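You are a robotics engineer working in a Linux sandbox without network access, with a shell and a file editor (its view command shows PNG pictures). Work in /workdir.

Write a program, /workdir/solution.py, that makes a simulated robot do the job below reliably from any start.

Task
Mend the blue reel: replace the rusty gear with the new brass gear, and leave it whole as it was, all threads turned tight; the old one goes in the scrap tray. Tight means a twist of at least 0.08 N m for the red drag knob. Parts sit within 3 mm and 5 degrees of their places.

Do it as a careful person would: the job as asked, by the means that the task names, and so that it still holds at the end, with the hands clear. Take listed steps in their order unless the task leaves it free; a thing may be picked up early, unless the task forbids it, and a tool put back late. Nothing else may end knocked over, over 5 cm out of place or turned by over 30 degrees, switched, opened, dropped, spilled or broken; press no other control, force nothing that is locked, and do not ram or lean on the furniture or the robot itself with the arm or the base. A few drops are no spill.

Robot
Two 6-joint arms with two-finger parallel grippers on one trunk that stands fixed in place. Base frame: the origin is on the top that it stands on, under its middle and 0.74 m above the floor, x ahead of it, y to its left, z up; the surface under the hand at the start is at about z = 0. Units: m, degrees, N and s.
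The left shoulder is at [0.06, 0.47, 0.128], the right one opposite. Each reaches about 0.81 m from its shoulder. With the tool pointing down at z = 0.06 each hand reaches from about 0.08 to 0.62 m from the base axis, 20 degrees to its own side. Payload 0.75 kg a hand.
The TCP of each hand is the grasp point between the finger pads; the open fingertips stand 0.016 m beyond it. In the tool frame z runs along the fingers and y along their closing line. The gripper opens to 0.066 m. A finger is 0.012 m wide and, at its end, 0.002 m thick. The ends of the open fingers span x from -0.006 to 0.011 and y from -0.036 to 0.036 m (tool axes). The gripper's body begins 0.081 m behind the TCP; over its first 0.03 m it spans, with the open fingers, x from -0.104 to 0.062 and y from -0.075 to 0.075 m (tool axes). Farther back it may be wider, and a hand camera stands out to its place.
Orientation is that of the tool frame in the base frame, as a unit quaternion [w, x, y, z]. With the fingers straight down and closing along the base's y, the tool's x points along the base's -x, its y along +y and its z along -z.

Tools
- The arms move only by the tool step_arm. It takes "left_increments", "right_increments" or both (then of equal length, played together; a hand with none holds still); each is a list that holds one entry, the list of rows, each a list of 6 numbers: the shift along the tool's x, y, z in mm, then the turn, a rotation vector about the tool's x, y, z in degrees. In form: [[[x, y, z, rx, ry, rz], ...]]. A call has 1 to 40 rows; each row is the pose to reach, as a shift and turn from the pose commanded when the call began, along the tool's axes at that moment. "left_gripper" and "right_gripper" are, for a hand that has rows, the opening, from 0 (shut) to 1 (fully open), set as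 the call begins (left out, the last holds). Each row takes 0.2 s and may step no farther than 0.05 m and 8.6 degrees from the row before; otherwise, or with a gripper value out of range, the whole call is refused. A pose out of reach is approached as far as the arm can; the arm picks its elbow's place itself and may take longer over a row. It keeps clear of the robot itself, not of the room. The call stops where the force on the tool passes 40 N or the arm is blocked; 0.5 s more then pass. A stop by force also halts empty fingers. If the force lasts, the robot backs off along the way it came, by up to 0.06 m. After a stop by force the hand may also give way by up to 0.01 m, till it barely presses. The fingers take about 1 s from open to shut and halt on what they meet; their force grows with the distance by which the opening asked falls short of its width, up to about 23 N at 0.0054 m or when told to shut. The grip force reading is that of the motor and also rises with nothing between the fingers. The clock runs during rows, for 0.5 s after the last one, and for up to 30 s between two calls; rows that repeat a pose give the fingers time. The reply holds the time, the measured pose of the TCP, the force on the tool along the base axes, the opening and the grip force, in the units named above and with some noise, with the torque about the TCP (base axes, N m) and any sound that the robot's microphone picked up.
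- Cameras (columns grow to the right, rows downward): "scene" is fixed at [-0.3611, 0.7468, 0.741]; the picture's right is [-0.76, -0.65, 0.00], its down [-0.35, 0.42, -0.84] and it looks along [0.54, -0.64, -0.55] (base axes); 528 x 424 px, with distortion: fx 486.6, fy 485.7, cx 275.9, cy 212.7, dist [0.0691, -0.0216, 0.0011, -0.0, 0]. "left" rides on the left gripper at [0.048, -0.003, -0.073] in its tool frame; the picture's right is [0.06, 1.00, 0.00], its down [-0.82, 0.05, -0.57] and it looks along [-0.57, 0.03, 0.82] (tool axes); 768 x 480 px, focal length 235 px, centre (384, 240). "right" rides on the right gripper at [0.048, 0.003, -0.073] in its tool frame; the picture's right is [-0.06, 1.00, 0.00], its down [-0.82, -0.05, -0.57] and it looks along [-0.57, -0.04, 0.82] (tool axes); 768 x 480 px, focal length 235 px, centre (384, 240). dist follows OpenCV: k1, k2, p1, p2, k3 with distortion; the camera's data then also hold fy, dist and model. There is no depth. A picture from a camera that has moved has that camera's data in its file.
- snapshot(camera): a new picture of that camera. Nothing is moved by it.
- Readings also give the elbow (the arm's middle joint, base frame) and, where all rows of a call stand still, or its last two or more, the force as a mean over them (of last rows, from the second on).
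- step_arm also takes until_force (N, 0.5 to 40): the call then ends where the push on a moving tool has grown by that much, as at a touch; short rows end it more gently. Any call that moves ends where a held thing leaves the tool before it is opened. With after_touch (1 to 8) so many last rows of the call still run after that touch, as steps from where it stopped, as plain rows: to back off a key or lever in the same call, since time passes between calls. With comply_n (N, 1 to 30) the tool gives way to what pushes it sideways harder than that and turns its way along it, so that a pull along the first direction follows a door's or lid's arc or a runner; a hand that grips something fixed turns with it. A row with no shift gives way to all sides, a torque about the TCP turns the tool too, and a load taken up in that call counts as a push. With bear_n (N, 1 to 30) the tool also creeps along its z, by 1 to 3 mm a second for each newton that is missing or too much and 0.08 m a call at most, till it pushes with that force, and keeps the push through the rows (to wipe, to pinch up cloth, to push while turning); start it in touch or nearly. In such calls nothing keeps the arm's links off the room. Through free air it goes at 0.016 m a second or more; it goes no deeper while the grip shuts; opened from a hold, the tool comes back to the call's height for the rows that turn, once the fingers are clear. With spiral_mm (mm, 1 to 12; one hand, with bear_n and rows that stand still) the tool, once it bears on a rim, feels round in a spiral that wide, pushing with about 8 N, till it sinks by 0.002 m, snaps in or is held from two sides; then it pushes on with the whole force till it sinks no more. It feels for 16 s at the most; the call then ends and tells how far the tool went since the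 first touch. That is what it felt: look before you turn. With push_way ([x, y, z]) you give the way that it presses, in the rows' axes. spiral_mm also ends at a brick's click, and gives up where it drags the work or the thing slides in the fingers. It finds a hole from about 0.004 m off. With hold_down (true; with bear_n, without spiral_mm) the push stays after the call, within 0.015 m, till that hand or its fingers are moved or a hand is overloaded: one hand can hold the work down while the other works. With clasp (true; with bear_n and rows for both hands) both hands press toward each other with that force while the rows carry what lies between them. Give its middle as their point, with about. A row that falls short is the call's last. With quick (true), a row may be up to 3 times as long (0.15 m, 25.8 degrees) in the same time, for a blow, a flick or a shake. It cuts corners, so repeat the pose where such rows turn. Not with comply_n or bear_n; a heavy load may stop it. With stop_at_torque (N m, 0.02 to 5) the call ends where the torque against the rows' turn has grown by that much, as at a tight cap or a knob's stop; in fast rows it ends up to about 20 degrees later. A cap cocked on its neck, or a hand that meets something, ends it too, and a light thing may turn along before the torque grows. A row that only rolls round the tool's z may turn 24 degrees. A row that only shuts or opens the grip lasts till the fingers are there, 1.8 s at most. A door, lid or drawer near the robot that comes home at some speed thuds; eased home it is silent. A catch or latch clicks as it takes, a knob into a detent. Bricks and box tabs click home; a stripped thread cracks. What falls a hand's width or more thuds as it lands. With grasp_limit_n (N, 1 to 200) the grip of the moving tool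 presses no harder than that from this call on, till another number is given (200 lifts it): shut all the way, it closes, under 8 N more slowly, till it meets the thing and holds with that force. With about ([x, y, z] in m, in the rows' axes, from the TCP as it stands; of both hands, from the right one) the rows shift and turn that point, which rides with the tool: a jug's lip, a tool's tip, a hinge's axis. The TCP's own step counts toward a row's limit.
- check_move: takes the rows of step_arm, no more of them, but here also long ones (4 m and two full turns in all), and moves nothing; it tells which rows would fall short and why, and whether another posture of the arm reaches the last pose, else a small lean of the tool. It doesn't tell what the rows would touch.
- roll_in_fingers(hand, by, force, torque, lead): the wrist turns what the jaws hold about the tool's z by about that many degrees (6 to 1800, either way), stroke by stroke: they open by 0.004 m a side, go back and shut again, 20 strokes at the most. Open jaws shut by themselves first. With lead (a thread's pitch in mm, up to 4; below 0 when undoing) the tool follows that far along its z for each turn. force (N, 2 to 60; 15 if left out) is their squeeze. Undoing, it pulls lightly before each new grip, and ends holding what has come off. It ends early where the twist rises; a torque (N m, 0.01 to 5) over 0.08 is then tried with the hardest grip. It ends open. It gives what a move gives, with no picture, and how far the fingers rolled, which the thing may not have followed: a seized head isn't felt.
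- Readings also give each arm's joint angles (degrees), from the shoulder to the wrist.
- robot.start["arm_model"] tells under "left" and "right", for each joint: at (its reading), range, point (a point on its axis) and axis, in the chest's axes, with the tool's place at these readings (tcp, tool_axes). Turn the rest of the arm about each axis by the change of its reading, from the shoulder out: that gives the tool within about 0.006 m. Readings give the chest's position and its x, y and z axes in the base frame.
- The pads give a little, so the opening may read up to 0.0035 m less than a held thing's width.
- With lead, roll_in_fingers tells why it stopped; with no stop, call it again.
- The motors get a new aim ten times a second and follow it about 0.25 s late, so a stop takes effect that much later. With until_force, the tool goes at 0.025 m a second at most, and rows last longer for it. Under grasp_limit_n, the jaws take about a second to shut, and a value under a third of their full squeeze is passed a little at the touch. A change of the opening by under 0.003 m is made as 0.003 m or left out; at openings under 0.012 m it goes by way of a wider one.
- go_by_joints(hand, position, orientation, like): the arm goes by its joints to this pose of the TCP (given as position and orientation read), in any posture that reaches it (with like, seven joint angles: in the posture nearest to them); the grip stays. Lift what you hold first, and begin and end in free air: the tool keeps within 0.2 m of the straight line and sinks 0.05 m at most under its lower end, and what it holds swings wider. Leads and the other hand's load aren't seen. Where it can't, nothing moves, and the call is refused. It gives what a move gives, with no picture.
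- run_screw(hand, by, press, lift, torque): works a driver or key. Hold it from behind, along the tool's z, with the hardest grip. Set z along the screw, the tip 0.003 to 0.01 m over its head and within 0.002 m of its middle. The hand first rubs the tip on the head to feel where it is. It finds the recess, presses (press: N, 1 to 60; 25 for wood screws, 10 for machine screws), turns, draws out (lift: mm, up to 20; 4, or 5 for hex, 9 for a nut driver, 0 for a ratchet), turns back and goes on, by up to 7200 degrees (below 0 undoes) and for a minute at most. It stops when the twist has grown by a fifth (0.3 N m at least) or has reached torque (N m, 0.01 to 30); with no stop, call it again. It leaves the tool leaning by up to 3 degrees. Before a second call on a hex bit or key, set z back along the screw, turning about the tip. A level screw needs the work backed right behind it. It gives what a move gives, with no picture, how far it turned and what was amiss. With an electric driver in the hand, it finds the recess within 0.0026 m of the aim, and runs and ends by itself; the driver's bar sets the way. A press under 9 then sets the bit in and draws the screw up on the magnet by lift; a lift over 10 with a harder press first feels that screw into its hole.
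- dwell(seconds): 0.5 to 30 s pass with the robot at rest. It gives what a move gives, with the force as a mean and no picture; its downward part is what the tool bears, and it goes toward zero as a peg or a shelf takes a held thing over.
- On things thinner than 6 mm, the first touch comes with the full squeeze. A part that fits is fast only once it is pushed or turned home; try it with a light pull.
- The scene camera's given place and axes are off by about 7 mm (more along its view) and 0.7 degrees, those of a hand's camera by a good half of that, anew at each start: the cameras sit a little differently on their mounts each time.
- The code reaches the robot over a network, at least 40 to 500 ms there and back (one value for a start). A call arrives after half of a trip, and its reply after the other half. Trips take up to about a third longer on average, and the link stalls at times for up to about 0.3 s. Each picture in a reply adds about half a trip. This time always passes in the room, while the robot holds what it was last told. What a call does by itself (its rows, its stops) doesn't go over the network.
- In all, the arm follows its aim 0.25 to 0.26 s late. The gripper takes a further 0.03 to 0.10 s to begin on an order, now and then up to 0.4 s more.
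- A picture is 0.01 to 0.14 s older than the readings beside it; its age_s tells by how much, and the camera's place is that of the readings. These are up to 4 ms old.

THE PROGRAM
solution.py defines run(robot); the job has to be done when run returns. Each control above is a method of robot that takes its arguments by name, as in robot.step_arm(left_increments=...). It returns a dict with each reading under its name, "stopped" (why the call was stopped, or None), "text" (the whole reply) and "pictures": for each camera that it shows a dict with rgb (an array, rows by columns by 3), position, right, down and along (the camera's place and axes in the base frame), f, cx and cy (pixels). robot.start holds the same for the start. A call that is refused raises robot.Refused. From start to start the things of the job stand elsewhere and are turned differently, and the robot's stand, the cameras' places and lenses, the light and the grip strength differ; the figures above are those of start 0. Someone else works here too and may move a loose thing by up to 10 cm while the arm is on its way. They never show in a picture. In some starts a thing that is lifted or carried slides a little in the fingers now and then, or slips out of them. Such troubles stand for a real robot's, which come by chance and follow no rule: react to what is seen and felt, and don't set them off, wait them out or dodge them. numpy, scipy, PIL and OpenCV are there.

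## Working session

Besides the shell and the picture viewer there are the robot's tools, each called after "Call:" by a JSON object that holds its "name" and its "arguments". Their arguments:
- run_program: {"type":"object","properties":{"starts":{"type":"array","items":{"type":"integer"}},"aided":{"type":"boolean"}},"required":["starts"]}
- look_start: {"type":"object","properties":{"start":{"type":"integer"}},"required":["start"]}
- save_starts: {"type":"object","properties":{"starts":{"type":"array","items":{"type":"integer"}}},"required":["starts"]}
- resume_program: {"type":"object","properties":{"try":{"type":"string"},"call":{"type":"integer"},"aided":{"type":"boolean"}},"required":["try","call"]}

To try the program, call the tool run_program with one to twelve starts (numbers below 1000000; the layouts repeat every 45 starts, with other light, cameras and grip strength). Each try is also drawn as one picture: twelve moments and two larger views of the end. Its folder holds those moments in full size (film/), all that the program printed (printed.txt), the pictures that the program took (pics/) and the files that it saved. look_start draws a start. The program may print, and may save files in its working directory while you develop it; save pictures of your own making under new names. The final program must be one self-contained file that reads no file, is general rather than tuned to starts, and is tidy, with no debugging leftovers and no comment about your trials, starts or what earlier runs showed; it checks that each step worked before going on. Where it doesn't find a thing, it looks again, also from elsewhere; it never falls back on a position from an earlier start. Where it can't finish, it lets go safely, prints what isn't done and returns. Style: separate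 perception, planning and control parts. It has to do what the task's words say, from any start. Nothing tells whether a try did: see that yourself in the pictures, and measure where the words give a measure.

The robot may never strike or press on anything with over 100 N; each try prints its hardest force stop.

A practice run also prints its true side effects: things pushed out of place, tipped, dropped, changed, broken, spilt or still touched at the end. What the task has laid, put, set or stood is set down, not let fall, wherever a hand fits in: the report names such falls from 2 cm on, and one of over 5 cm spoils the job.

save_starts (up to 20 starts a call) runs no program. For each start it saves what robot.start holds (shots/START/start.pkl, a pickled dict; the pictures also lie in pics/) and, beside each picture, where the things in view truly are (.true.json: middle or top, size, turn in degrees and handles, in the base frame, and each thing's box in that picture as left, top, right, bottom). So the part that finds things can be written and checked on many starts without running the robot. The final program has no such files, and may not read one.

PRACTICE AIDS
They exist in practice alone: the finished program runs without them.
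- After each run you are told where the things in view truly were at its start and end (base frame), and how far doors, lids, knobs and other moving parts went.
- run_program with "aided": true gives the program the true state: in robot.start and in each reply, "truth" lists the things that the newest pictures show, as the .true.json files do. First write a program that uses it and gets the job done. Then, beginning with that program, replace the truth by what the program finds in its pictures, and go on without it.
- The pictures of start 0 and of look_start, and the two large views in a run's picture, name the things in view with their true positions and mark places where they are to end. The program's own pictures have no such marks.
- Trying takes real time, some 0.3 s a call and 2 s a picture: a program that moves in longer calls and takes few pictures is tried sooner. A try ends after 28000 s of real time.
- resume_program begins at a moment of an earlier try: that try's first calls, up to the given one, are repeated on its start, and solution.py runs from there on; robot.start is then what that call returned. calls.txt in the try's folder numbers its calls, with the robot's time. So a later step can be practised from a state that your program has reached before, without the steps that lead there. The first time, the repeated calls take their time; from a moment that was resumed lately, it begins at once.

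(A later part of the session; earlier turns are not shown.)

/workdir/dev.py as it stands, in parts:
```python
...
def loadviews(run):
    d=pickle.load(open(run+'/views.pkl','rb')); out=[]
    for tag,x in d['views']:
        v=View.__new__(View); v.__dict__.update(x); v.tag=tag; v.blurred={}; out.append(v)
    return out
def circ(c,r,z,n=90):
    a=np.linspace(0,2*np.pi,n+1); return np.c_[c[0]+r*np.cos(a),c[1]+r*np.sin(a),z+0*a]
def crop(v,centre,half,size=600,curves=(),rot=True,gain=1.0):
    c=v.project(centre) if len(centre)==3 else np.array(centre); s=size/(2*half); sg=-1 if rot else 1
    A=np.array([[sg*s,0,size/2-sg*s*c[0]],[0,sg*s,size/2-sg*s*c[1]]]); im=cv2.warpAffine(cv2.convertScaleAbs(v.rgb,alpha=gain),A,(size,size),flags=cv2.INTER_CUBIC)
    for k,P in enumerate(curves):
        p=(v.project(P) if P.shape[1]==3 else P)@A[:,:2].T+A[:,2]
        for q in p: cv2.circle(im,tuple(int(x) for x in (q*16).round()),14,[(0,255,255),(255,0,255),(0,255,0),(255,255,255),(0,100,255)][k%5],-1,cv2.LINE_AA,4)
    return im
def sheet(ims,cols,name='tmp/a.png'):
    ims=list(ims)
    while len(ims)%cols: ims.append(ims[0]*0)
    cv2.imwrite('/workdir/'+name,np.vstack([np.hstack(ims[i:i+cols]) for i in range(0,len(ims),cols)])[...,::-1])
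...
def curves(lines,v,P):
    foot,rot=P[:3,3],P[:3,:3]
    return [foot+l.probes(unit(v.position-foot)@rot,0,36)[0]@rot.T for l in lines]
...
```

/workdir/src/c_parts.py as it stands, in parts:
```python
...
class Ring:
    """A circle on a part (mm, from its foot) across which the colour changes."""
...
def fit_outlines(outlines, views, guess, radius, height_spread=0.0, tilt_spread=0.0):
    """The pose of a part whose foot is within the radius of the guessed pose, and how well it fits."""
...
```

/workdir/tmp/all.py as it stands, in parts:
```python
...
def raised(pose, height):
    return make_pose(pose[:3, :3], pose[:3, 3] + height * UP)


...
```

Call:
{"name": "run_program", "arguments": {"starts": [45,58,89,55]}}

```text
start 45: the program ran to its end; ended at 980 s after 569 calls; force stops 0; side effects: none; picture: runs/021_start45/film.png
truly, at the start (base frame, m): brass gear middle [0.072, 0.263, 0.01], turned 79.0 degrees; gold spool middle [0.155, -0.05, 0.133], turned -90.0 degrees; red drag knob middle [0.155, -0.05, 0.169], turned -90.0 degrees; surf scrap top [0.137, -0.219, 0.004], turned -108.0 degrees; leaflet middle [0.416, -0.248, 0.133], turned -88.0 degrees; blue reel middle [0.169, -0.029, 0.091], turned -90.0 degrees; reel cradle middle [0.155, -0.05, 0.02], turned -90.0 degrees; scrap tray middle [0.137, -0.219, 0.011], turned -108.0 degrees; service mat middle [0.126, 0.213, 0.002], turned -88.0 degrees
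truly, at the end (base frame, m): brass gear middle [0.155, -0.05, 0.116], turned 167.0 degrees; gold spool middle [0.155, -0.05, 0.133], turned -91.0 degrees; red drag knob middle [0.155, -0.05, 0.169], turned 18.0 degrees; rusty gear middle [0.138, -0.216, 0.01], turned -141.0 degrees; surf scrap top [0.137, -0.219, 0.004], turned -108.0 degrees; leaflet middle [0.416, -0.248, 0.133], turned -88.0 degrees; scrap tray middle [0.137, -0.219, 0.011], turned -108.0 degrees; service mat middle [0.126, 0.213, 0.002], turned -88.0 degrees; blue reel middle [0.168, -0.029, 0.091], turned -89.0 degrees; reel cradle middle [0.155, -0.05, 0.02], turned -90.0 degrees
Trouble: the drag knob is still on its thread.
Trouble: the right arm was stopped: stopped in row 6 (right hand): the held thing left the tool; the commanded pose is now the measured one.
Trouble: the drag knob is still on its thread.
Trouble: the drag knob is still on its thread.
Trouble: the right arm was stopped: stopped in row 5 (right hand): the held thing left the tool; the commanded pose is now the measured one.
Trouble: the drag knob is still on its thread.
The reel is mended.

start 58: the program ran to its end; ended at 592 s after 335 calls; force stops 0; side effects: none; picture: runs/021_start58/film.png
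truly, at the start (base frame, m): brass gear middle [0.071, 0.332, 0.006], turned -59.0 degrees; gold spool middle [0.155, -0.05, 0.133], turned -90.0 degrees; red drag knob middle [0.155, -0.05, 0.169], turned -90.0 degrees; surf scrap top [0.129, -0.238, 0.004], turned -100.0 degrees; leaflet middle [0.448, -0.184, 0.133], turned -94.0 degrees; blue reel middle [0.169, -0.029, 0.091], turned -90.0 degrees; scrap tray middle [0.129, -0.238, 0.011], turned -100.0 degrees; reel cradle middle [0.155, -0.05, 0.02], turned -90.0 degrees
truly, at the end (base frame, m): brass gear middle [0.071, 0.332, 0.006], turned -59.0 degrees; gold spool middle [0.154, -0.051, 0.133], turned -89.0 degrees; red drag knob middle [0.155, -0.051, 0.175], turned -62.0 degrees; surf scrap top [0.129, -0.238, 0.004], turned -100.0 degrees; scrap tray middle [0.129, -0.238, 0.011], turned -100.0 degrees; service mat middle [0.125, 0.19, 0.002], turned -90.0 degrees; leaflet middle [0.448, -0.184, 0.133], turned -94.0 degrees; blue reel middle [0.168, -0.03, 0.091], turned -90.0 degrees; reel cradle middle [0.155, -0.05, 0.02], turned -90.0 degrees
Trouble: the drag knob is still on its thread.
Trouble: the right arm was stopped: stopped in row 6 (right hand): the held thing left the tool; the commanded pose is now the measured one.
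Trouble: the drag knob is still on its thread.
Trouble: the drag knob is still on its thread.
Trouble: the drag knob is still on its thread.
Trouble: the drag knob is still on its thread.
Trouble: the right arm was stopped: stopped in row 6 (right hand): the held thing left the tool; the commanded pose is now the measured one.
Trouble: the drag knob is still on its thread.
Not done: take the reel apart; put the rusty gear in the scrap tray; put the reel together with the brass gear; turn the drag knob tight.

start 89: the program ran to its end; ended at 559 s after 321 calls; force stops 0; side effects: none; picture: runs/021_start89/film.png
truly, at the start (base frame, m): brass gear middle [0.246, 0.261, 0.006], turned 157.0 degrees; gold spool middle [0.155, 0.0, 0.133], turned -90.0 degrees; red drag knob middle [0.155, 0.0, 0.169], turned -90.0 degrees; surf scrap top [0.161, -0.214, 0.004], turned -65.0 degrees; leaflet middle [0.439, -0.141, 0.133], turned -101.0 degrees; blue reel middle [0.169, 0.021, 0.091], turned -90.0 degrees; reel cradle middle [0.155, 0.0, 0.02], turned -90.0 degrees; scrap tray middle [0.161, -0.214, 0.011], turned -65.0 degrees; service mat middle [0.131, 0.266, 0.002], turned -91.0 degrees
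truly, at the end (base frame, m): brass gear middle [0.246, 0.261, 0.006], turned 157.0 degrees; gold spool middle [0.16, -0.002, 0.134], turned -88.0 degrees; red drag knob middle [0.162, -0.001, 0.176], turned -112.0 degrees; surf scrap top [0.161, -0.214, 0.004], turned -65.0 degrees; service mat middle [0.131, 0.266, 0.002], turned -91.0 degrees; scrap tray middle [0.161, -0.214, 0.011], turned -65.0 degrees; leaflet middle [0.439, -0.141, 0.133], turned -101.0 degrees; blue reel middle [0.17, 0.019, 0.091], turned -89.0 degrees
Trouble: the drag knob is still on its thread.
Trouble: the right arm was stopped: stopped in row 6 (right hand): the held thing left the tool; the commanded pose is now the measured one.
Trouble: the drag knob is still on its thread.
Trouble: the right arm was stopped: stopped in row 7 (right hand): the held thing left the tool; the commanded pose is now the measured one.
Trouble: the fingers do not hold the drag knob.
Trouble: the drag knob is still on its thread.
Trouble: the drag knob is still on its thread.
Trouble: the right arm was stopped: stopped in row 7 (right hand): the held thing left the tool; the commanded pose is now the measured one.
Not done: take the reel apart; put the rusty gear in the scrap tray; put the reel together with the brass gear; turn the drag knob tight.

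start 55: the program ran to its end; ended at 478 s after 244 calls; force stops 0; side effects: none; picture: runs/021_start55/film.png
truly, at the start (base frame, m): gold spool middle [0.155, -0.1, 0.133], turned -90.0 degrees; red drag knob middle [0.155, -0.1, 0.169], turned -90.0 degrees; surf scrap top [0.094, -0.284, 0.004], turned -57.0 degrees; leaflet middle [0.452, -0.299, 0.133], turned -106.0 degrees; blue reel middle [0.169, -0.079, 0.091], turned -90.0 degrees; scrap tray middle [0.094, -0.284, 0.011], turned -57.0 degrees; reel cradle middle [0.155, -0.1, 0.02], turned -90.0 degrees
truly, at the end (base frame, m): gold spool middle [0.154, -0.101, 0.133], turned -88.0 degrees; red drag knob middle [0.154, -0.1, 0.175], turned 95.0 degrees; surf scrap top [0.094, -0.284, 0.004], turned -57.0 degrees; leaflet middle [0.452, -0.299, 0.133], turned -106.0 degrees; scrap tray middle [0.094, -0.284, 0.011], turned -57.0 degrees; service mat middle [0.133, 0.178, 0.002], turned -102.0 degrees; blue reel middle [0.167, -0.08, 0.091], turned -89.0 degrees; reel cradle middle [0.154, -0.101, 0.02], turned -89.0 degrees
Trouble: the fingers do not hold the drag knob.
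Trouble: the fingers do not hold the drag knob.
Trouble: the right arm was stopped: stopped in row 3 (right hand): the held thing left the tool; the commanded pose is now the measured one.
Trouble: the right arm was stopped: stopped in row 4 (right hand): the held thing left the tool; the commanded pose is now the measured one.
Trouble: the right arm was stopped: stopped in row 5 (right hand): the held thing left the tool; the commanded pose is now the measured one.
Trouble: the fingers do not hold the drag knob.
Trouble: the fingers do not hold the drag knob.
Trouble: the fingers do not hold the drag knob.
Not done: take the reel apart; put the rusty gear in the scrap tray; put the reel together with the brass gear; turn the drag knob tight.
```

```bash
cd /workdir; for s in 55 58; do echo == $s; awk '/unscrew_knob/{f=1} f' runs/021_start$s/log.txt | grep -v "fit_outl" | cut -c1-130 | head -$((s==55?75:120)); done
```

```text
== 55
  118  > unscrew_knob . 2
  118   > see_reel .
  120   < set_gap 0.0501 [147.9 -98.2 210.9]
  123   < roll_by False j7 164 twist 0.039 gap 0.0501 [148.  -98.1 211. ]
  124   < move [149.9 -97.7 193.3] err [ 0.2 -0.3 -0.1] gap 0.0501
  125   < move [149.8 -97.5 181.8] err [ 0.1 -0.   0.5] gap 0.0501
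  127   < set_gap 0.0363 [149.4 -97.1 181.2]
  131   < roll_by False j7 -165 twist -0.070 gap 0.0363 [149.6 -97.9 182.1]
  132   < set_gap 0.0501 [149.6 -97.8 182.2]
  136   < roll_by False j7 164 twist -0.011 gap 0.0501 [149.7 -97.3 182.5]
  138   < set_gap 0.036 [149.7 -97.3 182.5]
  142   < roll_by False j7 -164 twist -0.010 gap 0.036 [149.9 -97.2 182.7]
  144   < set_gap 0.0501 [149.9 -97.4 182.6]
  148   < roll_by False j7 165 twist 0.030 gap 0.0501 [149.9 -97.6 182.9]
  149   < set_gap 0.0363 [149.9 -97.3 182.9]
  153   < roll_by False j7 -164 twist 0.010 gap 0.0363 [150.2 -97.8 183.6]
  155   < set_gap 0.0501 [150.2 -97.3 183.5]
  159   < roll_by False j7 164 twist -0.009 gap 0.0501 [149.6 -97.6 183.4]
  160   < set_gap 0.0366 [149.5 -97.6 183.5]
  164   < roll_by False j7 -164 twist -0.040 gap 0.0366 [150.2 -98.2 184. ]
  166   < set_gap 0.0498 [150.1 -97.5 184.1]
  169   < roll_by False j7 165 twist -0.010 gap 0.0498 [150.2 -97.5 183.8]
  171   < set_gap 0.0363 [149.6 -97.4 183.9]
  175   < roll_by False j7 -164 twist -0.039 gap 0.0363 [150.3 -98.4 184.5]
  176   < set_gap 0.0504 [150.5 -97.8 184.6]
  180   < roll_by False j7 164 twist -0.009 gap 0.0504 [150.2 -97.9 184.4]
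  182   < set_gap 0.0363 [149.9 -97.7 184.3]
  186   < roll_by False j7 -164 twist -0.050 gap 0.0363 [150.  -98.2 184.9]
  187   < set_gap 0.0504 [150.  -97.3 185. ]
  191   < roll_by False j7 164 twist -0.010 gap 0.0504 [149.7 -97.5 184.7]
  193   < move [150.2 -97.5 197.7] err [ 0.5 -0.1 -1. ] gap 0.0504
  194   < move [150.5 -98.  188. ] err [ 0.8 -0.6  1.2] gap 0.0504
  196   < move [148.3 -96.6 186.1] err [-0.8  0.4  0.4] gap 0.0504
  198   < move [150.8 -97.3 187. ] err [0.5 0.4 0.8] gap 0.0504
  199   < set_gap 0.036 [150.5 -97.3 187. ]
  203   < roll_by False j7 -165 twist -0.011 gap 0.0363 [150.5 -97.1 187.3]
  205   < set_gap 0.0501 [150.5 -96.9 187.4]
  209   < roll_by False j7 164 twist 0.030 gap 0.0501 [150.5 -97.9 187.6]
  211   < set_gap 0.0138 [150.7 -97.5 189.1]
  211  !! unscrew_knob the fingers do not hold the drag knob
  211  > recover .
  212   < set_gap 0.0279 [150.7 -97.3 189.1]
  214  > see_reel .
  224   < travel [150.  -98.  209.2] err [ 0.2 -0.5 -0.5] gap 0.0657
  226   < roll_by False j7 48 twist 0.021 gap 0.0657 [149.3 -97.6 208. ]
  228   < roll_by False j7 3 twist -0.030 gap 0.0657 [149.2 -97.7 208. ]
  228   < read_reel count 4 tip [150.1 -97.7 174.7] axis [150.1 -97.7 174.7] lift 5.8
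  228  > unscrew_knob . 2
  228   > see_reel .
  230   < set_gap 0.0498 [149.3 -97.8 208. ]
  232   < roll_by False j7 164 twist -0.009 gap 0.0498 [149.1 -98.  207.9]
  233   < move [149.3 -97.4 199.9] err [-0.7  0.2  0.4] gap 0.0498
  235   < move [150.1 -97.7 187.7] err [ 0.  -0.   0.2] gap 0.0498
  237   < set_gap 0.0363 [150.2 -97.7 187.4]
  240   < roll_by False j7 -165 twist 0.050 gap 0.0255 [149.4 -97.4 188.8]
  242   < set_gap 0.0501 [149.5 -97.3 189. ]
  246   < roll_by False j7 164 twist -0.040 gap 0.0501 [149.7 -97.4 189. ]
  248   < set_gap 0.0138 [149.8 -97.2 188.9]
  248  !! unscrew_knob the fingers do not hold the drag knob
  248  > recover .
  249   < set_gap 0.0279 [149.8 -97.2 188.9]
  251  > see_reel .
  261   < travel [150.2 -97.4 207.9] err [ 0.2  0.2 -1.8] gap 0.066
  263   < roll_by False j7 47 twist -0.010 gap 0.066 [149.6 -97.3 206.7]
  265   < roll_by False j7 3 twist 0.011 gap 0.066 [149.2 -98.3 206.1]
  265   < read_reel count 4 tip [150.  -97.5 174.7] axis [150.  -97.5 174.7] lift 6.0
  265  > unscrew_knob . 2
  265   > see_reel .
  267   < set_gap 0.0498 [149.2 -98.2 205.9]
  269   < roll_by False j7 164 twist 0.029 gap 0.0498 [149.2 -97.9 206. ]
  270   < move [149.5 -97.7 199.3] err [-0.5 -0.2 -0.4] gap 0.0498
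  272   < move [149.6 -98.  188.1] err [-0.4 -0.5  0.5] gap 0.0498
  273   < set_gap 0.036 [149.6 -97.8 187.7]
  274    STOP stopped in row 3 (right hand): the held thing left the tool; the commanded pose is now the measured one
  274   !! roll_by the right arm was stopped: stopped in row 3 (right hand): the held thing left the tool; the commanded pose is n
== 58
  117  > unscrew_knob . 2
  117   > see_reel .
  119   < set_gap 0.0501 [160.6 -49.4 209.8]
  121   < roll_by False j7 164 twist 0.040 gap 0.0501 [160.2 -49.7 210. ]
  123   < move [161.6 -48.8 193. ] err [-0.1  0.  -0.4] gap 0.0501
  124   < move [162.  -49.6 180.7] err [ 0.3 -0.8 -0.6] gap 0.0501
  125   < set_gap 0.0367 [161.8 -50.3 179. ]
  129   < roll_by False j7 -164 twist -0.021 gap 0.0367 [161.5 -49.9 179.9]
  131   < set_gap 0.0497 [161.9 -49.8 180.2]
  134   < roll_by False j7 164 twist -0.011 gap 0.0497 [161.5 -50.1 180.6]
  136   < set_gap 0.0363 [161.7 -49.9 180.9]
  140   < roll_by False j7 -164 twist -0.049 gap 0.0363 [161.8 -49.6 181.8]
  141   < set_gap 0.0503 [161.9 -49.6 181.7]
  145   < roll_by False j7 164 twist 0.020 gap 0.0503 [161.6 -49.2 182. ]
  147   < set_gap 0.0361 [161.4 -49.1 182.1]
  151   < roll_by False j7 -164 twist -0.060 gap 0.0361 [161.6 -49.3 182.9]
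  152   < set_gap 0.0502 [161.5 -49.3 182.8]
  156   < roll_by False j7 164 twist -0.009 gap 0.0502 [161.4 -49.  183. ]
  158   < set_gap 0.0367 [161.8 -48.9 182.9]
  162   < roll_by False j7 -164 twist -0.020 gap 0.0367 [161.7 -49.5 183.6]
  163   < set_gap 0.0497 [162.1 -49.7 183.4]
  167   < roll_by False j7 164 twist 0.012 gap 0.0497 [161.8 -49.9 183.7]
  169   < set_gap 0.0361 [161.9 -49.6 183.6]
  172   < roll_by False j7 -164 twist 0.000 gap 0.0361 [161.4 -49.4 184.3]
  174   < set_gap 0.0502 [162.  -49.6 184.3]
  178   < roll_by False j7 164 twist 0.040 gap 0.0502 [161.9 -49.6 184.2]
  179   < set_gap 0.0361 [161.7 -49.3 184.2]
  183   < roll_by False j7 -164 twist -0.039 gap 0.0361 [161.6 -49.4 184.9]
  185   < set_gap 0.0502 [162.2 -49.7 184.6]
  189   < roll_by False j7 164 twist 0.030 gap 0.0502 [161.6 -49.8 184.4]
  190   < move [160.5 -49.1 198.7] err [-1.2 -0.3 -0. ] gap 0.0502
  191   < move [161.3 -49.5 184.2] err [-0.4 -0.7 -2.5] gap 0.0502
  194   < move [162.6 -47.8 187.7] err [ 0.5  0.4 -1. ] gap 0.0502
  196   < move [161.9 -48.9 187.1] err [ 0.5  0.1 -0.9] gap 0.0502
  198   < set_gap 0.0367 [161.7 -48.7 186.6]
  201   < roll_by False j7 -164 twist -0.030 gap 0.0367 [161.9 -49.1 187.2]
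  203   < set_gap 0.0497 [161.8 -49.1 187.3]
  206   < roll_by False j7 164 twist 0.020 gap 0.0497 [161.9 -48.5 187.4]
  208   < set_gap 0.0361 [161.5 -48.6 187.4]
  212   < roll_by False j7 -164 twist -0.030 gap 0.0361 [161.9 -48.7 187.8]
  212   > leave_reel .
  213    < set_gap 0.0501 [162.2 -48.  187.8]
  214    < move [161.9 -48.4 210. ] err [-0.3 -0.4  0.4] gap 0.0501
  214   > see_reel .
  220    < travel [161.5 -48.1 209.8] err [-0.2  0.7  0.1] gap 0.066
  222    < roll_by False j7 41 twist 0.030 gap 0.066 [161.8 -48.6 209.9]
  224    < roll_by False j7 -3 twist -0.030 gap 0.066 [162.3 -48.6 210. ]
  224    < read_reel count 4 tip [161.8 -48.6 174.6] axis [161.8 -48.6 174.6] lift 6.4
  224  > take_from_shaft . drag knob
  224   > see_reel .
  224   > grip . drag knob [161.8 -48.6 170. ] 76.41 0 0.0016
  226    < move [162.  -47.5 187.5] err [-0.1 -0.3 -0.5] gap 0.056
  227    < set_gap 0.0365 [161.9 -47.4 187.2]
  227   < grip held [ 1.2 -0.2 17.2] t179.9
  228   < move [162.  -47.1 197.3] err [0.1 0.3 0.2] gap 0.0365
  230   < move [161.8 -47.7 187. ] err [-0.1 -0.3 -0.1] gap 0.0365
  230  !! take_from_shaft the drag knob is still on its thread
  230  > recover .
  231   < set_gap 0.0504 [161.5 -47.7 187.1]
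  233  > see_reel .
  236   < travel [162.3 -49.4 209.1] err [ 0.5 -0.8 -0.5] gap 0.066
  238   < roll_by False j7 41 twist 0.030 gap 0.066 [161.6 -50.4 209.5]
  239   < roll_by False j7 -3 twist -0.030 gap 0.066 [161.9 -50.  209.8]
  239   < read_reel count 4 tip [161.6 -49.2 174.6] axis [161.6 -49.2 174.6] lift 6.2
  239  > unscrew_knob . 2
  239   > see_reel .
  241   < set_gap 0.0501 [162.  -49.8 209.9]
  244   < roll_by False j7 164 twist 0.019 gap 0.0501 [162.  -50.  210.4]
  245   < move [160.7 -49.3 198.3] err [-0.9 -0.1 -1.3] gap 0.0501
  246   < move [161.5 -49.7 187. ] err [-0.1 -0.5 -0.6] gap 0.0501
  247   < set_gap 0.0363 [161.8 -49.8 186.7]
  249    STOP stopped in row 6 (right hand): the held thing left the tool; the commanded pose is now the measured one
  249   !! roll_by the right arm was stopped: stopped in row 6 (right hand): the held thing left the tool; the commanded pose is n
  249  !! unscrew_knob the right arm was stopped: stopped in row 6 (right hand): the held thing left the tool; the commanded pose 
  249  > recover .
  251   < set_gap 0.0 [145.6 -47.4 189.3]
  252  > see_reel .
  253    < anchor True
  258   < travel [162.1 -49.7 211.2] err [ 0.4 -0.5  1.6] gap 0.066
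  261   < roll_by False j7 41 twist 0.001 gap 0.066 [162.4 -50.6 209.5]
  262   < roll_by False j7 -3 twist -0.041 gap 0.066 [162.2 -50.2 209.7]
  262   < read_reel count 4 tip [171.5 -51.7 174.6] axis [171.5 -51.7 174.6] lift 7.3
  262  > unscrew_knob . 2
  262   > see_reel .
  264   < set_gap 0.0501 [162.4 -50.1 209.8]
  267   < roll_by False j7 164 twist -0.000 gap 0.0501 [162.1 -50.8 210.6]
  268   < move [170.9 -51.4 199.3] err [-0.6  0.3 -0.3] gap 0.0501
  269   < move [170.6 -51.9 187.1] err [-0.8 -0.1 -0.5] gap 0.0501
  270   < set_gap 0.0371 [170.9 -52.  187.4]
  274   < roll_by False j7 -165 twist -0.050 gap 0.0369 [169.8 -51.3 188.5]
  276   < set_gap 0.0499 [170.2 -51.4 188.5]
  280   < roll_by False j7 164 twist 0.039 gap 0.0499 [170.2 -51.7 188.7]
  281   < set_gap 0.0361 [169.7 -51.  188.7]
  285   < roll_by False j7 -164 twist -0.010 gap 0.0361 [168.7 -51.1 189.4]
  285   > leave_reel .
  286    < set_gap 0.0502 [168.7 -51.2 189.8]
  288    < move [168.5 -50.7 209.3] err [-0.2  0.5 -0.4] gap 0.0502
  288   > see_reel .
  294    < travel [172.9 -50.7 209.6] err [ 1.4  1.1 -0. ] gap 0.066
  296    < roll_by False j7 41 twist 0.000 gap 0.066 [172.9 -50.8 209.7]
  297    < roll_by False j7 -3 twist -0.019 gap 0.066 [173.5 -51.1 209.2]
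  297    < read_reel count 4 tip [161.7 -49.5 174.6] axis [161.7 -49.5 174.6] lift 5.8
  297  > take_from_shaft . drag knob
  297   > see_reel .
  297   > grip . drag knob [161.7 -49.5 169.4] 76.39 0 0.0016
  299    < move [161.7 -48.2 187.2] err [-0.4 -0.2 -0.2] gap 0.056
  301    < set_gap 0.0363 [161.3 -48.1 187.1]
  301   < grip held [ 1.2 -0.7 17.7] t179.9
  302   < move [161.8 -47.5 197.7] err [0.5 0.6 0.6] gap 0.0363
  304   < move [161.5 -48.3 186.8] err [ 0.2 -0.2 -0.2] gap 0.0363
  304  !! take_from_shaft the drag knob is still on its thread
  304  > recover .
  305   < set_gap 0.0503 [161.3 -48.4 186.8]
  307  > see_reel .
  310   < travel [163.  -49.8 208.7] err [ 1.2 -0.3 -0.9] gap 0.066
  311   < roll_by False j7 41 twist -0.020 gap 0.066 [162.6 -50.3 209.1]
  313   < roll_by False j7 -3 twist -0.030 gap 0.066 [162.6 -50.8 209.3]
  313   < read_reel count 4 tip [161.  -49.6 174.6] axis [161.  -49.6 174.6] lift 5.6
  313  > unscrew_knob . 2
  313   > see_reel .
```

```bash
cd /workdir && cat > tmp/s7.py <<'E'
exec(open('/workdir/dev.py').read())
ims=[]
for n in (45,58,89):
    run=f'runs/021_start{n}'; V=loadviews(run); d=pickle.load(open(run+'/views.pkl','rb'))
    F=[(i,a,r) for t,i,a,r in d['fits'] if t=='take_from_shaft:drag knob']
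    print(n,[(i[0],round(r[1],2)) for i,a,r in F])
    i,a,r=F[1]; v=V[i[0]]; ims.append(crop(v,a[0][:3,3],130,500,curves(LANDMARKS[3][0],v,a[0])+curves(LANDMARKS[3][0],v,F[0][1][0]),gain=1.4))
V=loadviews('runs/021_start55'); tip=np.array([150,-97.6,174.7])*MM
ims+=[crop(v,tip,75,500,[circ(tip,.0188,tip[2]-.011+h*MM+.0059*(k>0),40) for h in (0,5)],gain=1.2) for k,v in enumerate((V[18],V[24],V[26]))]
sheet(ims,3)
E
python3 tmp/s7.py; awk '/thread_on/{n++} n>=4' runs/021_start45/log.txt | grep -v fit_outl | cut -c1-120 | tail -n +12 | grep -v "set_gap 0.0[45]"
```

```text
45 [(27, np.float64(0.11)), (27, np.float64(0.08)), (37, np.float64(0.07)), (37, np.float64(0.07)), (44, np.float64(0.1)), (44, np.float64(0.05)), (54, np.float64(0.12)), (54, np.float64(0.09)), (61, np.float64(0.08)), (61, np.float64(0.09))]
58 [(27, np.float64(0.17)), (27, np.float64(0.09)), (37, np.float64(0.11)), (37, np.float64(0.06)), (44, np.float64(0.14)), (44, np.float64(0.06)), (51, np.float64(0.18)), (51, np.float64(0.08)), (58, np.float64(0.12)), (58, np.float64(0.09)), (68, np.float64(0.12)), (68, np.float64(0.05))]
89 [(27, np.float64(0.13)), (27, np.float64(0.11)), (37, np.float64(0.1)), (37, np.float64(0.09)), (50, np.float64(0.12)), (50, np.float64(0.11)), (57, np.float64(0.09)), (57, np.float64(0.08))]
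  777    < move [155.6 -47.5 205.7] err [0.1 0.3 0.7] gap 0.0502
  777  > see_reel .
  780   < travel [156.5 -50.1 204.6] err [ 1.3 -1.3 -0.5] gap 0.066
  782   < roll_by False j7 45 twist 0.021 gap 0.066 [155.9 -49.8 204.4]
  783   < roll_by False j7 1 twist -0.021 gap 0.066 [155.8 -49.7 204.7]
  783   < read_reel count 4 tip [155.5 -48.7 170. ] axis [155.5 -48.7 170. ] lift 5.4
  783  > run_knob_down .
  783   > see_reel .
  788   < roll_by False j7 -164 twist -0.010 gap 0.05 [155.6 -50.1 205.4]
  789   < move [155.2 -49.4 194.9] err [-0.3 -0.7  0.4] gap 0.05
  790   < move [155.4 -49.5 180.1] err [-0.  -0.9 -2.3] gap 0.05
  792   < move [155.7 -48.7 182.5] err [ 0.2 -0.7 -1.8] gap 0.05
  794   < set_gap 0.0366 [155.5 -49.1 181.8]
  797   < roll_by False j7 164 twist 0.009 gap 0.0366 [155.5 -48.9 181.5]
  803   < roll_by False j7 -164 twist 0.003 gap 0.0496 [155.4 -48.7 181.8]
  804   < set_gap 0.0364 [155.3 -48.8 181.9]
  809   < roll_by False j7 164 twist 0.039 gap 0.0364 [155.6 -49.  181.5]
  814   < roll_by False j7 -164 twist -0.079 gap 0.0504 [156.1 -48.9 181.5]
  816   < set_gap 0.0364 [156.  -49.  181.6]
  820   < roll_by False j7 164 twist 0.021 gap 0.0364 [155.8 -49.3 181.2]
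  825   < roll_by False j7 -164 twist -0.009 gap 0.0504 [155.9 -49.3 182.2]
  827   < move [155.9 -49.  188.3] err [ 0.4 -0.3 -3.5] gap 0.0504
  828   < move [155.6 -49.3 179.6] err [ 0.1 -0.6 -0.2] gap 0.0504
  829   < set_gap 0.0366 [155.4 -49.6 178.9]
  833   < roll_by False j7 164 twist 0.050 gap 0.0366 [154.6 -49.1 178.6]
  838   < roll_by False j7 -164 twist 0.021 gap 0.0496 [155.2 -49.9 178.8]
  840   < set_gap 0.0368 [155.3 -49.9 179. ]
  852   < roll_by False j7 164 twist 0.070 gap 0.0366 [155.3 -49.6 178.3]
  858   < roll_by False j7 -164 twist -0.030 gap 0.0496 [155.4 -49.7 179.4]
  859   < set_gap 0.0362 [155.3 -50.1 179.5]
  874   < roll_by False j7 164 twist 0.040 gap 0.036 [154.8 -50.  178.8]
  880   < roll_by False j7 -164 twist -0.040 gap 0.05 [155.2 -50.  179. ]
  881   < move [155.5 -48.8 189.8] err [ 0.  -0.1  0.7] gap 0.05
  882   < move [155.7 -49.  177.3] err [ 0.2 -0.4  0.3] gap 0.05
  883   < set_gap 0.0362 [155.6 -49.  177.2]
  895    STOP stopped in row 5 (right hand): the torque grew by the amount asked; the commanded pose is now the measured
  895   < roll_by True j7 88 twist -0.209 gap 0.0362 [155.4 -49.4 176.7]
  895   > leave_reel .
  898    < move [155.3 -48.9 203.3] err [ 0.2  0.4 -1.7] gap 0.0502
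  898  > see_reel .
  899    < anchor True
  906   < travel [155.1 -48.6 207.3] err [-0.3  0.1  2.3] gap 0.066
  908   < roll_by False j7 45 twist -0.000 gap 0.066 [155.2 -48.6 207.5]
  909   < roll_by False j7 1 twist 0.000 gap 0.066 [155.2 -48.5 207.6]
  909   < read_reel count 4 tip [155.5 -48.4 170. ] axis [155.5 -48.4 170. ] lift -0.3
  909  > tighten_knob .
  909   > see_reel .
  912   < roll_by False j7 -30 twist -0.050 gap 0.05 [155.2 -48.5 208. ]
  914   < move [156.2 -49.1 188.4] err [ 0.7 -0.7 -0.3] gap 0.05
  915   < move [155.5 -49.3 176.5] err [ 0.  -0.9 -0.2] gap 0.05
  916   < set_gap 0.0366 [155.5 -49.3 176.3]
  917   < roll_by False j7 -29 twist 0.100 gap 0.0366 [155.5 -49.3 176.3]
  918   < roll_by False j7 -28 twist 0.190 gap 0.0366 [155.5 -49.3 176.3]
  919   < roll_by False j7 -27 twist 0.200 gap 0.0366 [155.6 -49.3 176.3]
  920   < roll_by False j7 -26 twist 0.390 gap 0.0366 [155.7 -49.2 176.3]
  921   > leave_reel .
  925    < move [155.9 -48.5 205.3] err [0.1 0.5 0.2] gap 0.0556
  925  > see_reel .
  926   < travel [155.3 -47.9 205.7] err [-0.2  0.5  0.6] gap 0.0656
  928   < roll_by False j7 45 twist 0.031 gap 0.0656 [154.9 -47.9 205.8]
  929   < roll_by False j7 1 twist -0.040 gap 0.0656 [154.9 -47.7 205.8]
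  929   < read_reel count 4 tip [155.6 -48.1 170. ] axis [155.6 -48.1 170. ] lift -0.2
  929  > rest .
  934   < travel [ 221.1 -358.9  289.4] err [ 1.1  1.1 -0.6] gap 0.0656
  934  > see_reel .
  938   < travel [154.4 -48.5 205.1] err [-1.3 -0.4  0. ] gap 0.0656
  940   < roll_by False j7 45 twist 0.020 gap 0.0656 [154.2 -48.4 203.7]
  942   < roll_by False j7 1 twist 0.010 gap 0.0656 [154.  -48.8 204.2]
  942   < read_reel count 4 tip [155.7 -48.2 170. ] axis [155.7 -48.2 170. ] lift -0.3
  942  > see_reel .
  944  < roll_by False j7 29 twist 0.020 gap 0.0496 [154.1 -49.2 204.7]
  946  < move [155.  -48.6 187.3] err [-0.7 -0.4 -1.5] gap 0.0496
  947  < move [155.8 -48.9 176.6] err [ 0.1 -0.7 -0.2] gap 0.0496
  948  < set_gap 0.0368 [155.8 -48.9 176.1]
  949  < roll_by False j7 29 twist -0.050 gap 0.0368 [155.7 -49.1 176.2]
  950  < roll_by False j7 28 twist 0.010 gap 0.0368 [155.7 -49.1 176.2]
  951  < roll_by False j7 28 twist -0.111 gap 0.0368 [155.6 -49.1 176.2]
  952  < roll_by False j7 27 twist -0.131 gap 0.0368 [155.6 -49.1 176.2]
  953  < roll_by False j7 27 twist -0.209 gap 0.0368 [155.6 -49.1 176.2]
  954  < roll_by False j7 27 twist -0.199 gap 0.0368 [155.6 -49.1 176.2]
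  955  < roll_by False j7 26 twist -0.201 gap 0.0368 [155.6 -49.1 176.2]
  956  < roll_by False j7 26 twist -0.181 gap 0.0368 [155.6 -49.1 176.2]
  957  < roll_by False j7 25 twist -0.199 gap 0.0368 [155.7 -49.2 176.2]
  958  < roll_by False j7 25 twist -0.171 gap 0.0368 [155.8 -49.  176.3]
  959  < roll_by False j7 25 twist -0.168 gap 0.0368 [155.7 -49.2 176.3]
  960  < roll_by False j7 24 twist -0.191 gap 0.0368 [155.7 -49.2 176.3]
  961  < roll_by False j7 23 twist -0.151 gap 0.0368 [155.8 -49.3 176.2]
  962  < roll_by False j7 23 twist -0.191 gap 0.0368 [155.8 -49.3 176.2]
  963  < roll_by False j7 22 twist -0.181 gap 0.0368 [155.9 -49.3 176.2]
  964  < roll_by False j7 22 twist -0.192 gap 0.0368 [155.9 -49.2 176.3]
  965  < roll_by False j7 21 twist -0.172 gap 0.0368 [155.9 -49.2 176.3]
  966  < roll_by False j7 21 twist -0.219 gap 0.0368 [156.  -49.1 176.3]
  967  < roll_by False j7 20 twist -0.141 gap 0.0368 [156.  -49.2 176.3]
  968  < roll_by False j7 20 twist -0.161 gap 0.0368 [155.9 -49.1 176.3]
  970  < roll_by False j7 19 twist -0.190 gap 0.0368 [155.9 -49.4 176.3]
  971  < roll_by False j7 19 twist -0.199 gap 0.0368 [156.1 -48.9 176.3]
  972  < roll_by False j7 19 twist -0.159 gap 0.0368 [156.  -49.1 176.3]
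  973  < roll_by False j7 18 twist -0.192 gap 0.0368 [156.  -49.1 176.3]
  973  UNDO [-0.05, 0.01, -0.11, -0.13, -0.21, -0.2, -0.2, -0.18, -0.2, -0.17, -0.17, -0.19, -0.15, -0.19, -0.18, -0.19,
  973  > leave_reel .
  976   < move [156.3 -48.9 204.8] err [ 0.4  0.1 -0.2] gap 0.0508
  976  > rest .
  980   < travel [ 220.7 -360.2  290.2] err [ 0.7 -0.2  0.2] gap 0.0656
  980  done real 2396.4270915985107 cpu 41.074358968 views 116
```

View /workdir/tmp/a.png

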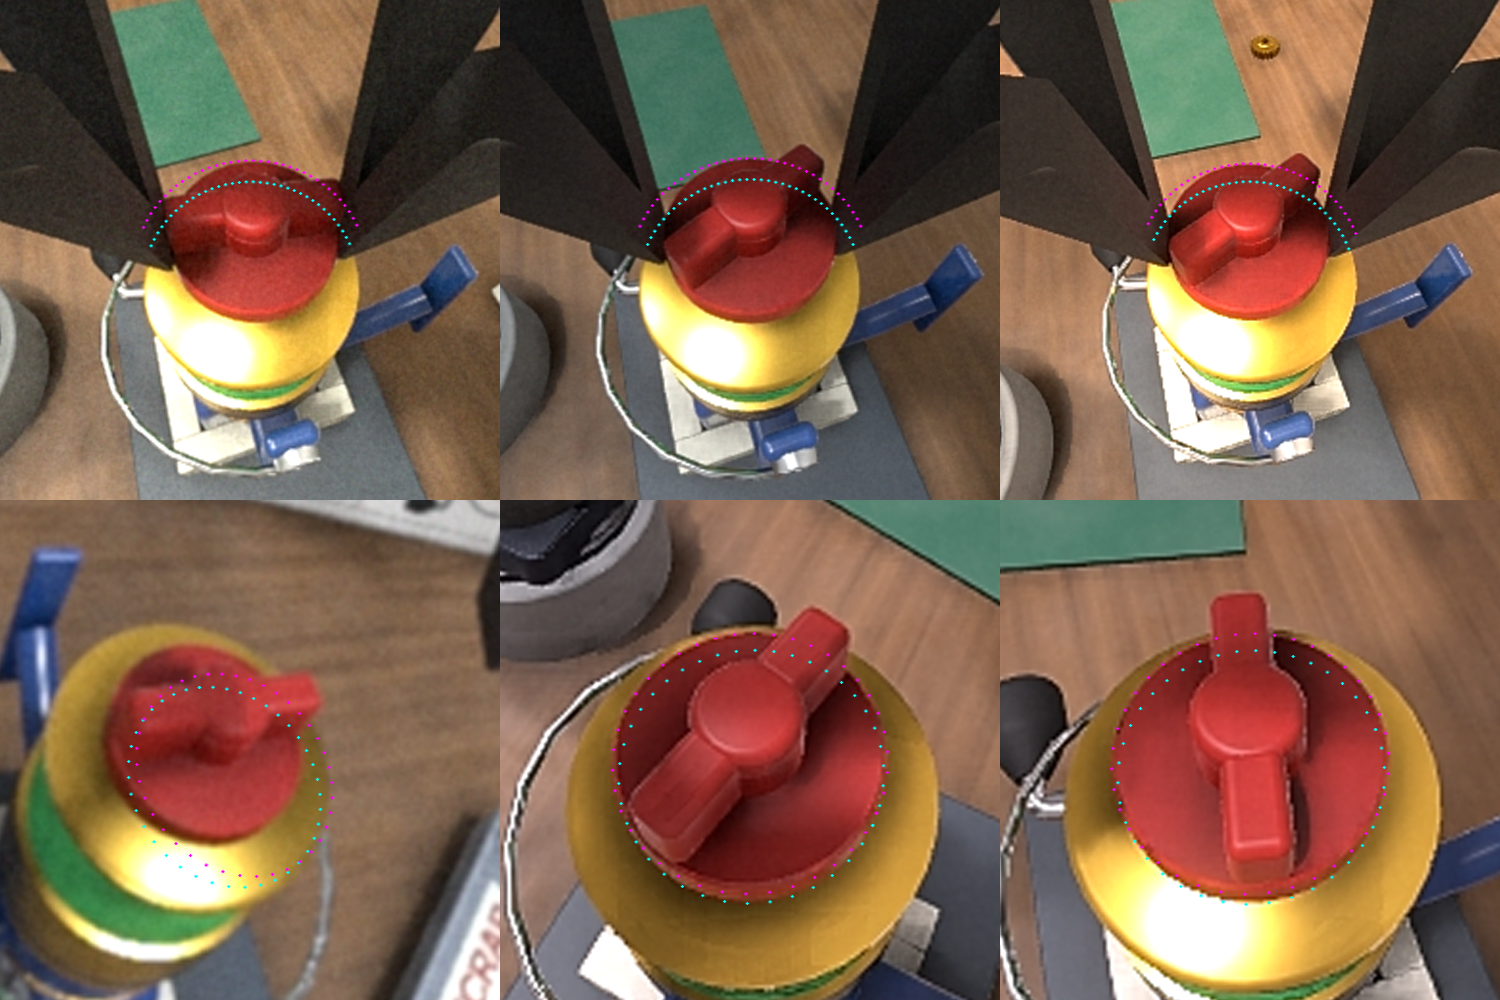

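```bash
cd /workdir && cat > tmp/s7.py <<'E'
exec(open('/workdir/dev.py').read())
for name,O in (('a',(Ring(28.2,-13,np.array([.7,0,-.7,0]),side=1),)),('b',(Ring(28.2,-13,side=1),)),('c',(Ring(28.2,-14,np.array([1,-.5,-.3,0]),side=1),)),('d',(Ring(28.4,-14,np.array([1,0,-.3,0]),side=1),))):
  print(name)
  for n in (45,58,89):
    run=f'runs/021_start{n}'; V=loadviews(run); d=pickle.load(open(run+'/views.pkl','rb'))
    F=[(i,a,r) for t,i,a,r in d['fits'] if t=='take_from_shaft:drag knob']
    for i,a,r in F[1::2][:2]:
        print('  ',n,[round(float(fit_outlines(O,[V[i[0]]],raised(a[0],h),.002)[1]),2) for h in (-.01,-.003,0,.003,.01)])
E
python3 tmp/s7.py
```

```text
a
   45 [0.36, 0.46, 0.49, 0.53, 0.45]
   45 [0.38, 0.48, 0.51, 0.52, 0.43]
   58 [0.38, 0.52, 0.53, 0.55, 0.41]
   58 [0.38, 0.51, 0.53, 0.55, 0.43]
   89 [0.37, 0.49, 0.51, 0.57, 0.47]
   89 [0.37, 0.45, 0.5, 0.51, 0.48]
b
   45 [0.55, 0.53, 0.56, 0.57, 0.49]
   45 [0.56, 0.54, 0.57, 0.57, 0.49]
   58 [0.55, 0.54, 0.58, 0.57, 0.48]
   58 [0.56, 0.57, 0.58, 0.58, 0.48]
   89 [0.56, 0.57, 0.61, 0.6, 0.51]
   89 [0.54, 0.55, 0.55, 0.58, 0.5]
c
   45 [0.34, 0.42, 0.46, 0.5, 0.45]
   45 [0.35, 0.43, 0.47, 0.5, 0.45]
   58 [0.35, 0.46, 0.5, 0.53, 0.43]
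   58 [0.34, 0.44, 0.49, 0.52, 0.44]
   89 [0.33, 0.43, 0.48, 0.53, 0.46]
   89 [0.35, 0.42, 0.46, 0.51, 0.48]
d
   45 [0.41, 0.49, 0.54, 0.55, 0.45]
   45 [0.51, 0.51, 0.55, 0.56, 0.44]
   58 [0.53, 0.53, 0.57, 0.58, 0.44]
   58 [0.55, 0.52, 0.56, 0.57, 0.44]
   89 [0.46, 0.52, 0.56, 0.57, 0.45]
   89 [0.41, 0.52, 0.58, 0.59, 0.5]
```

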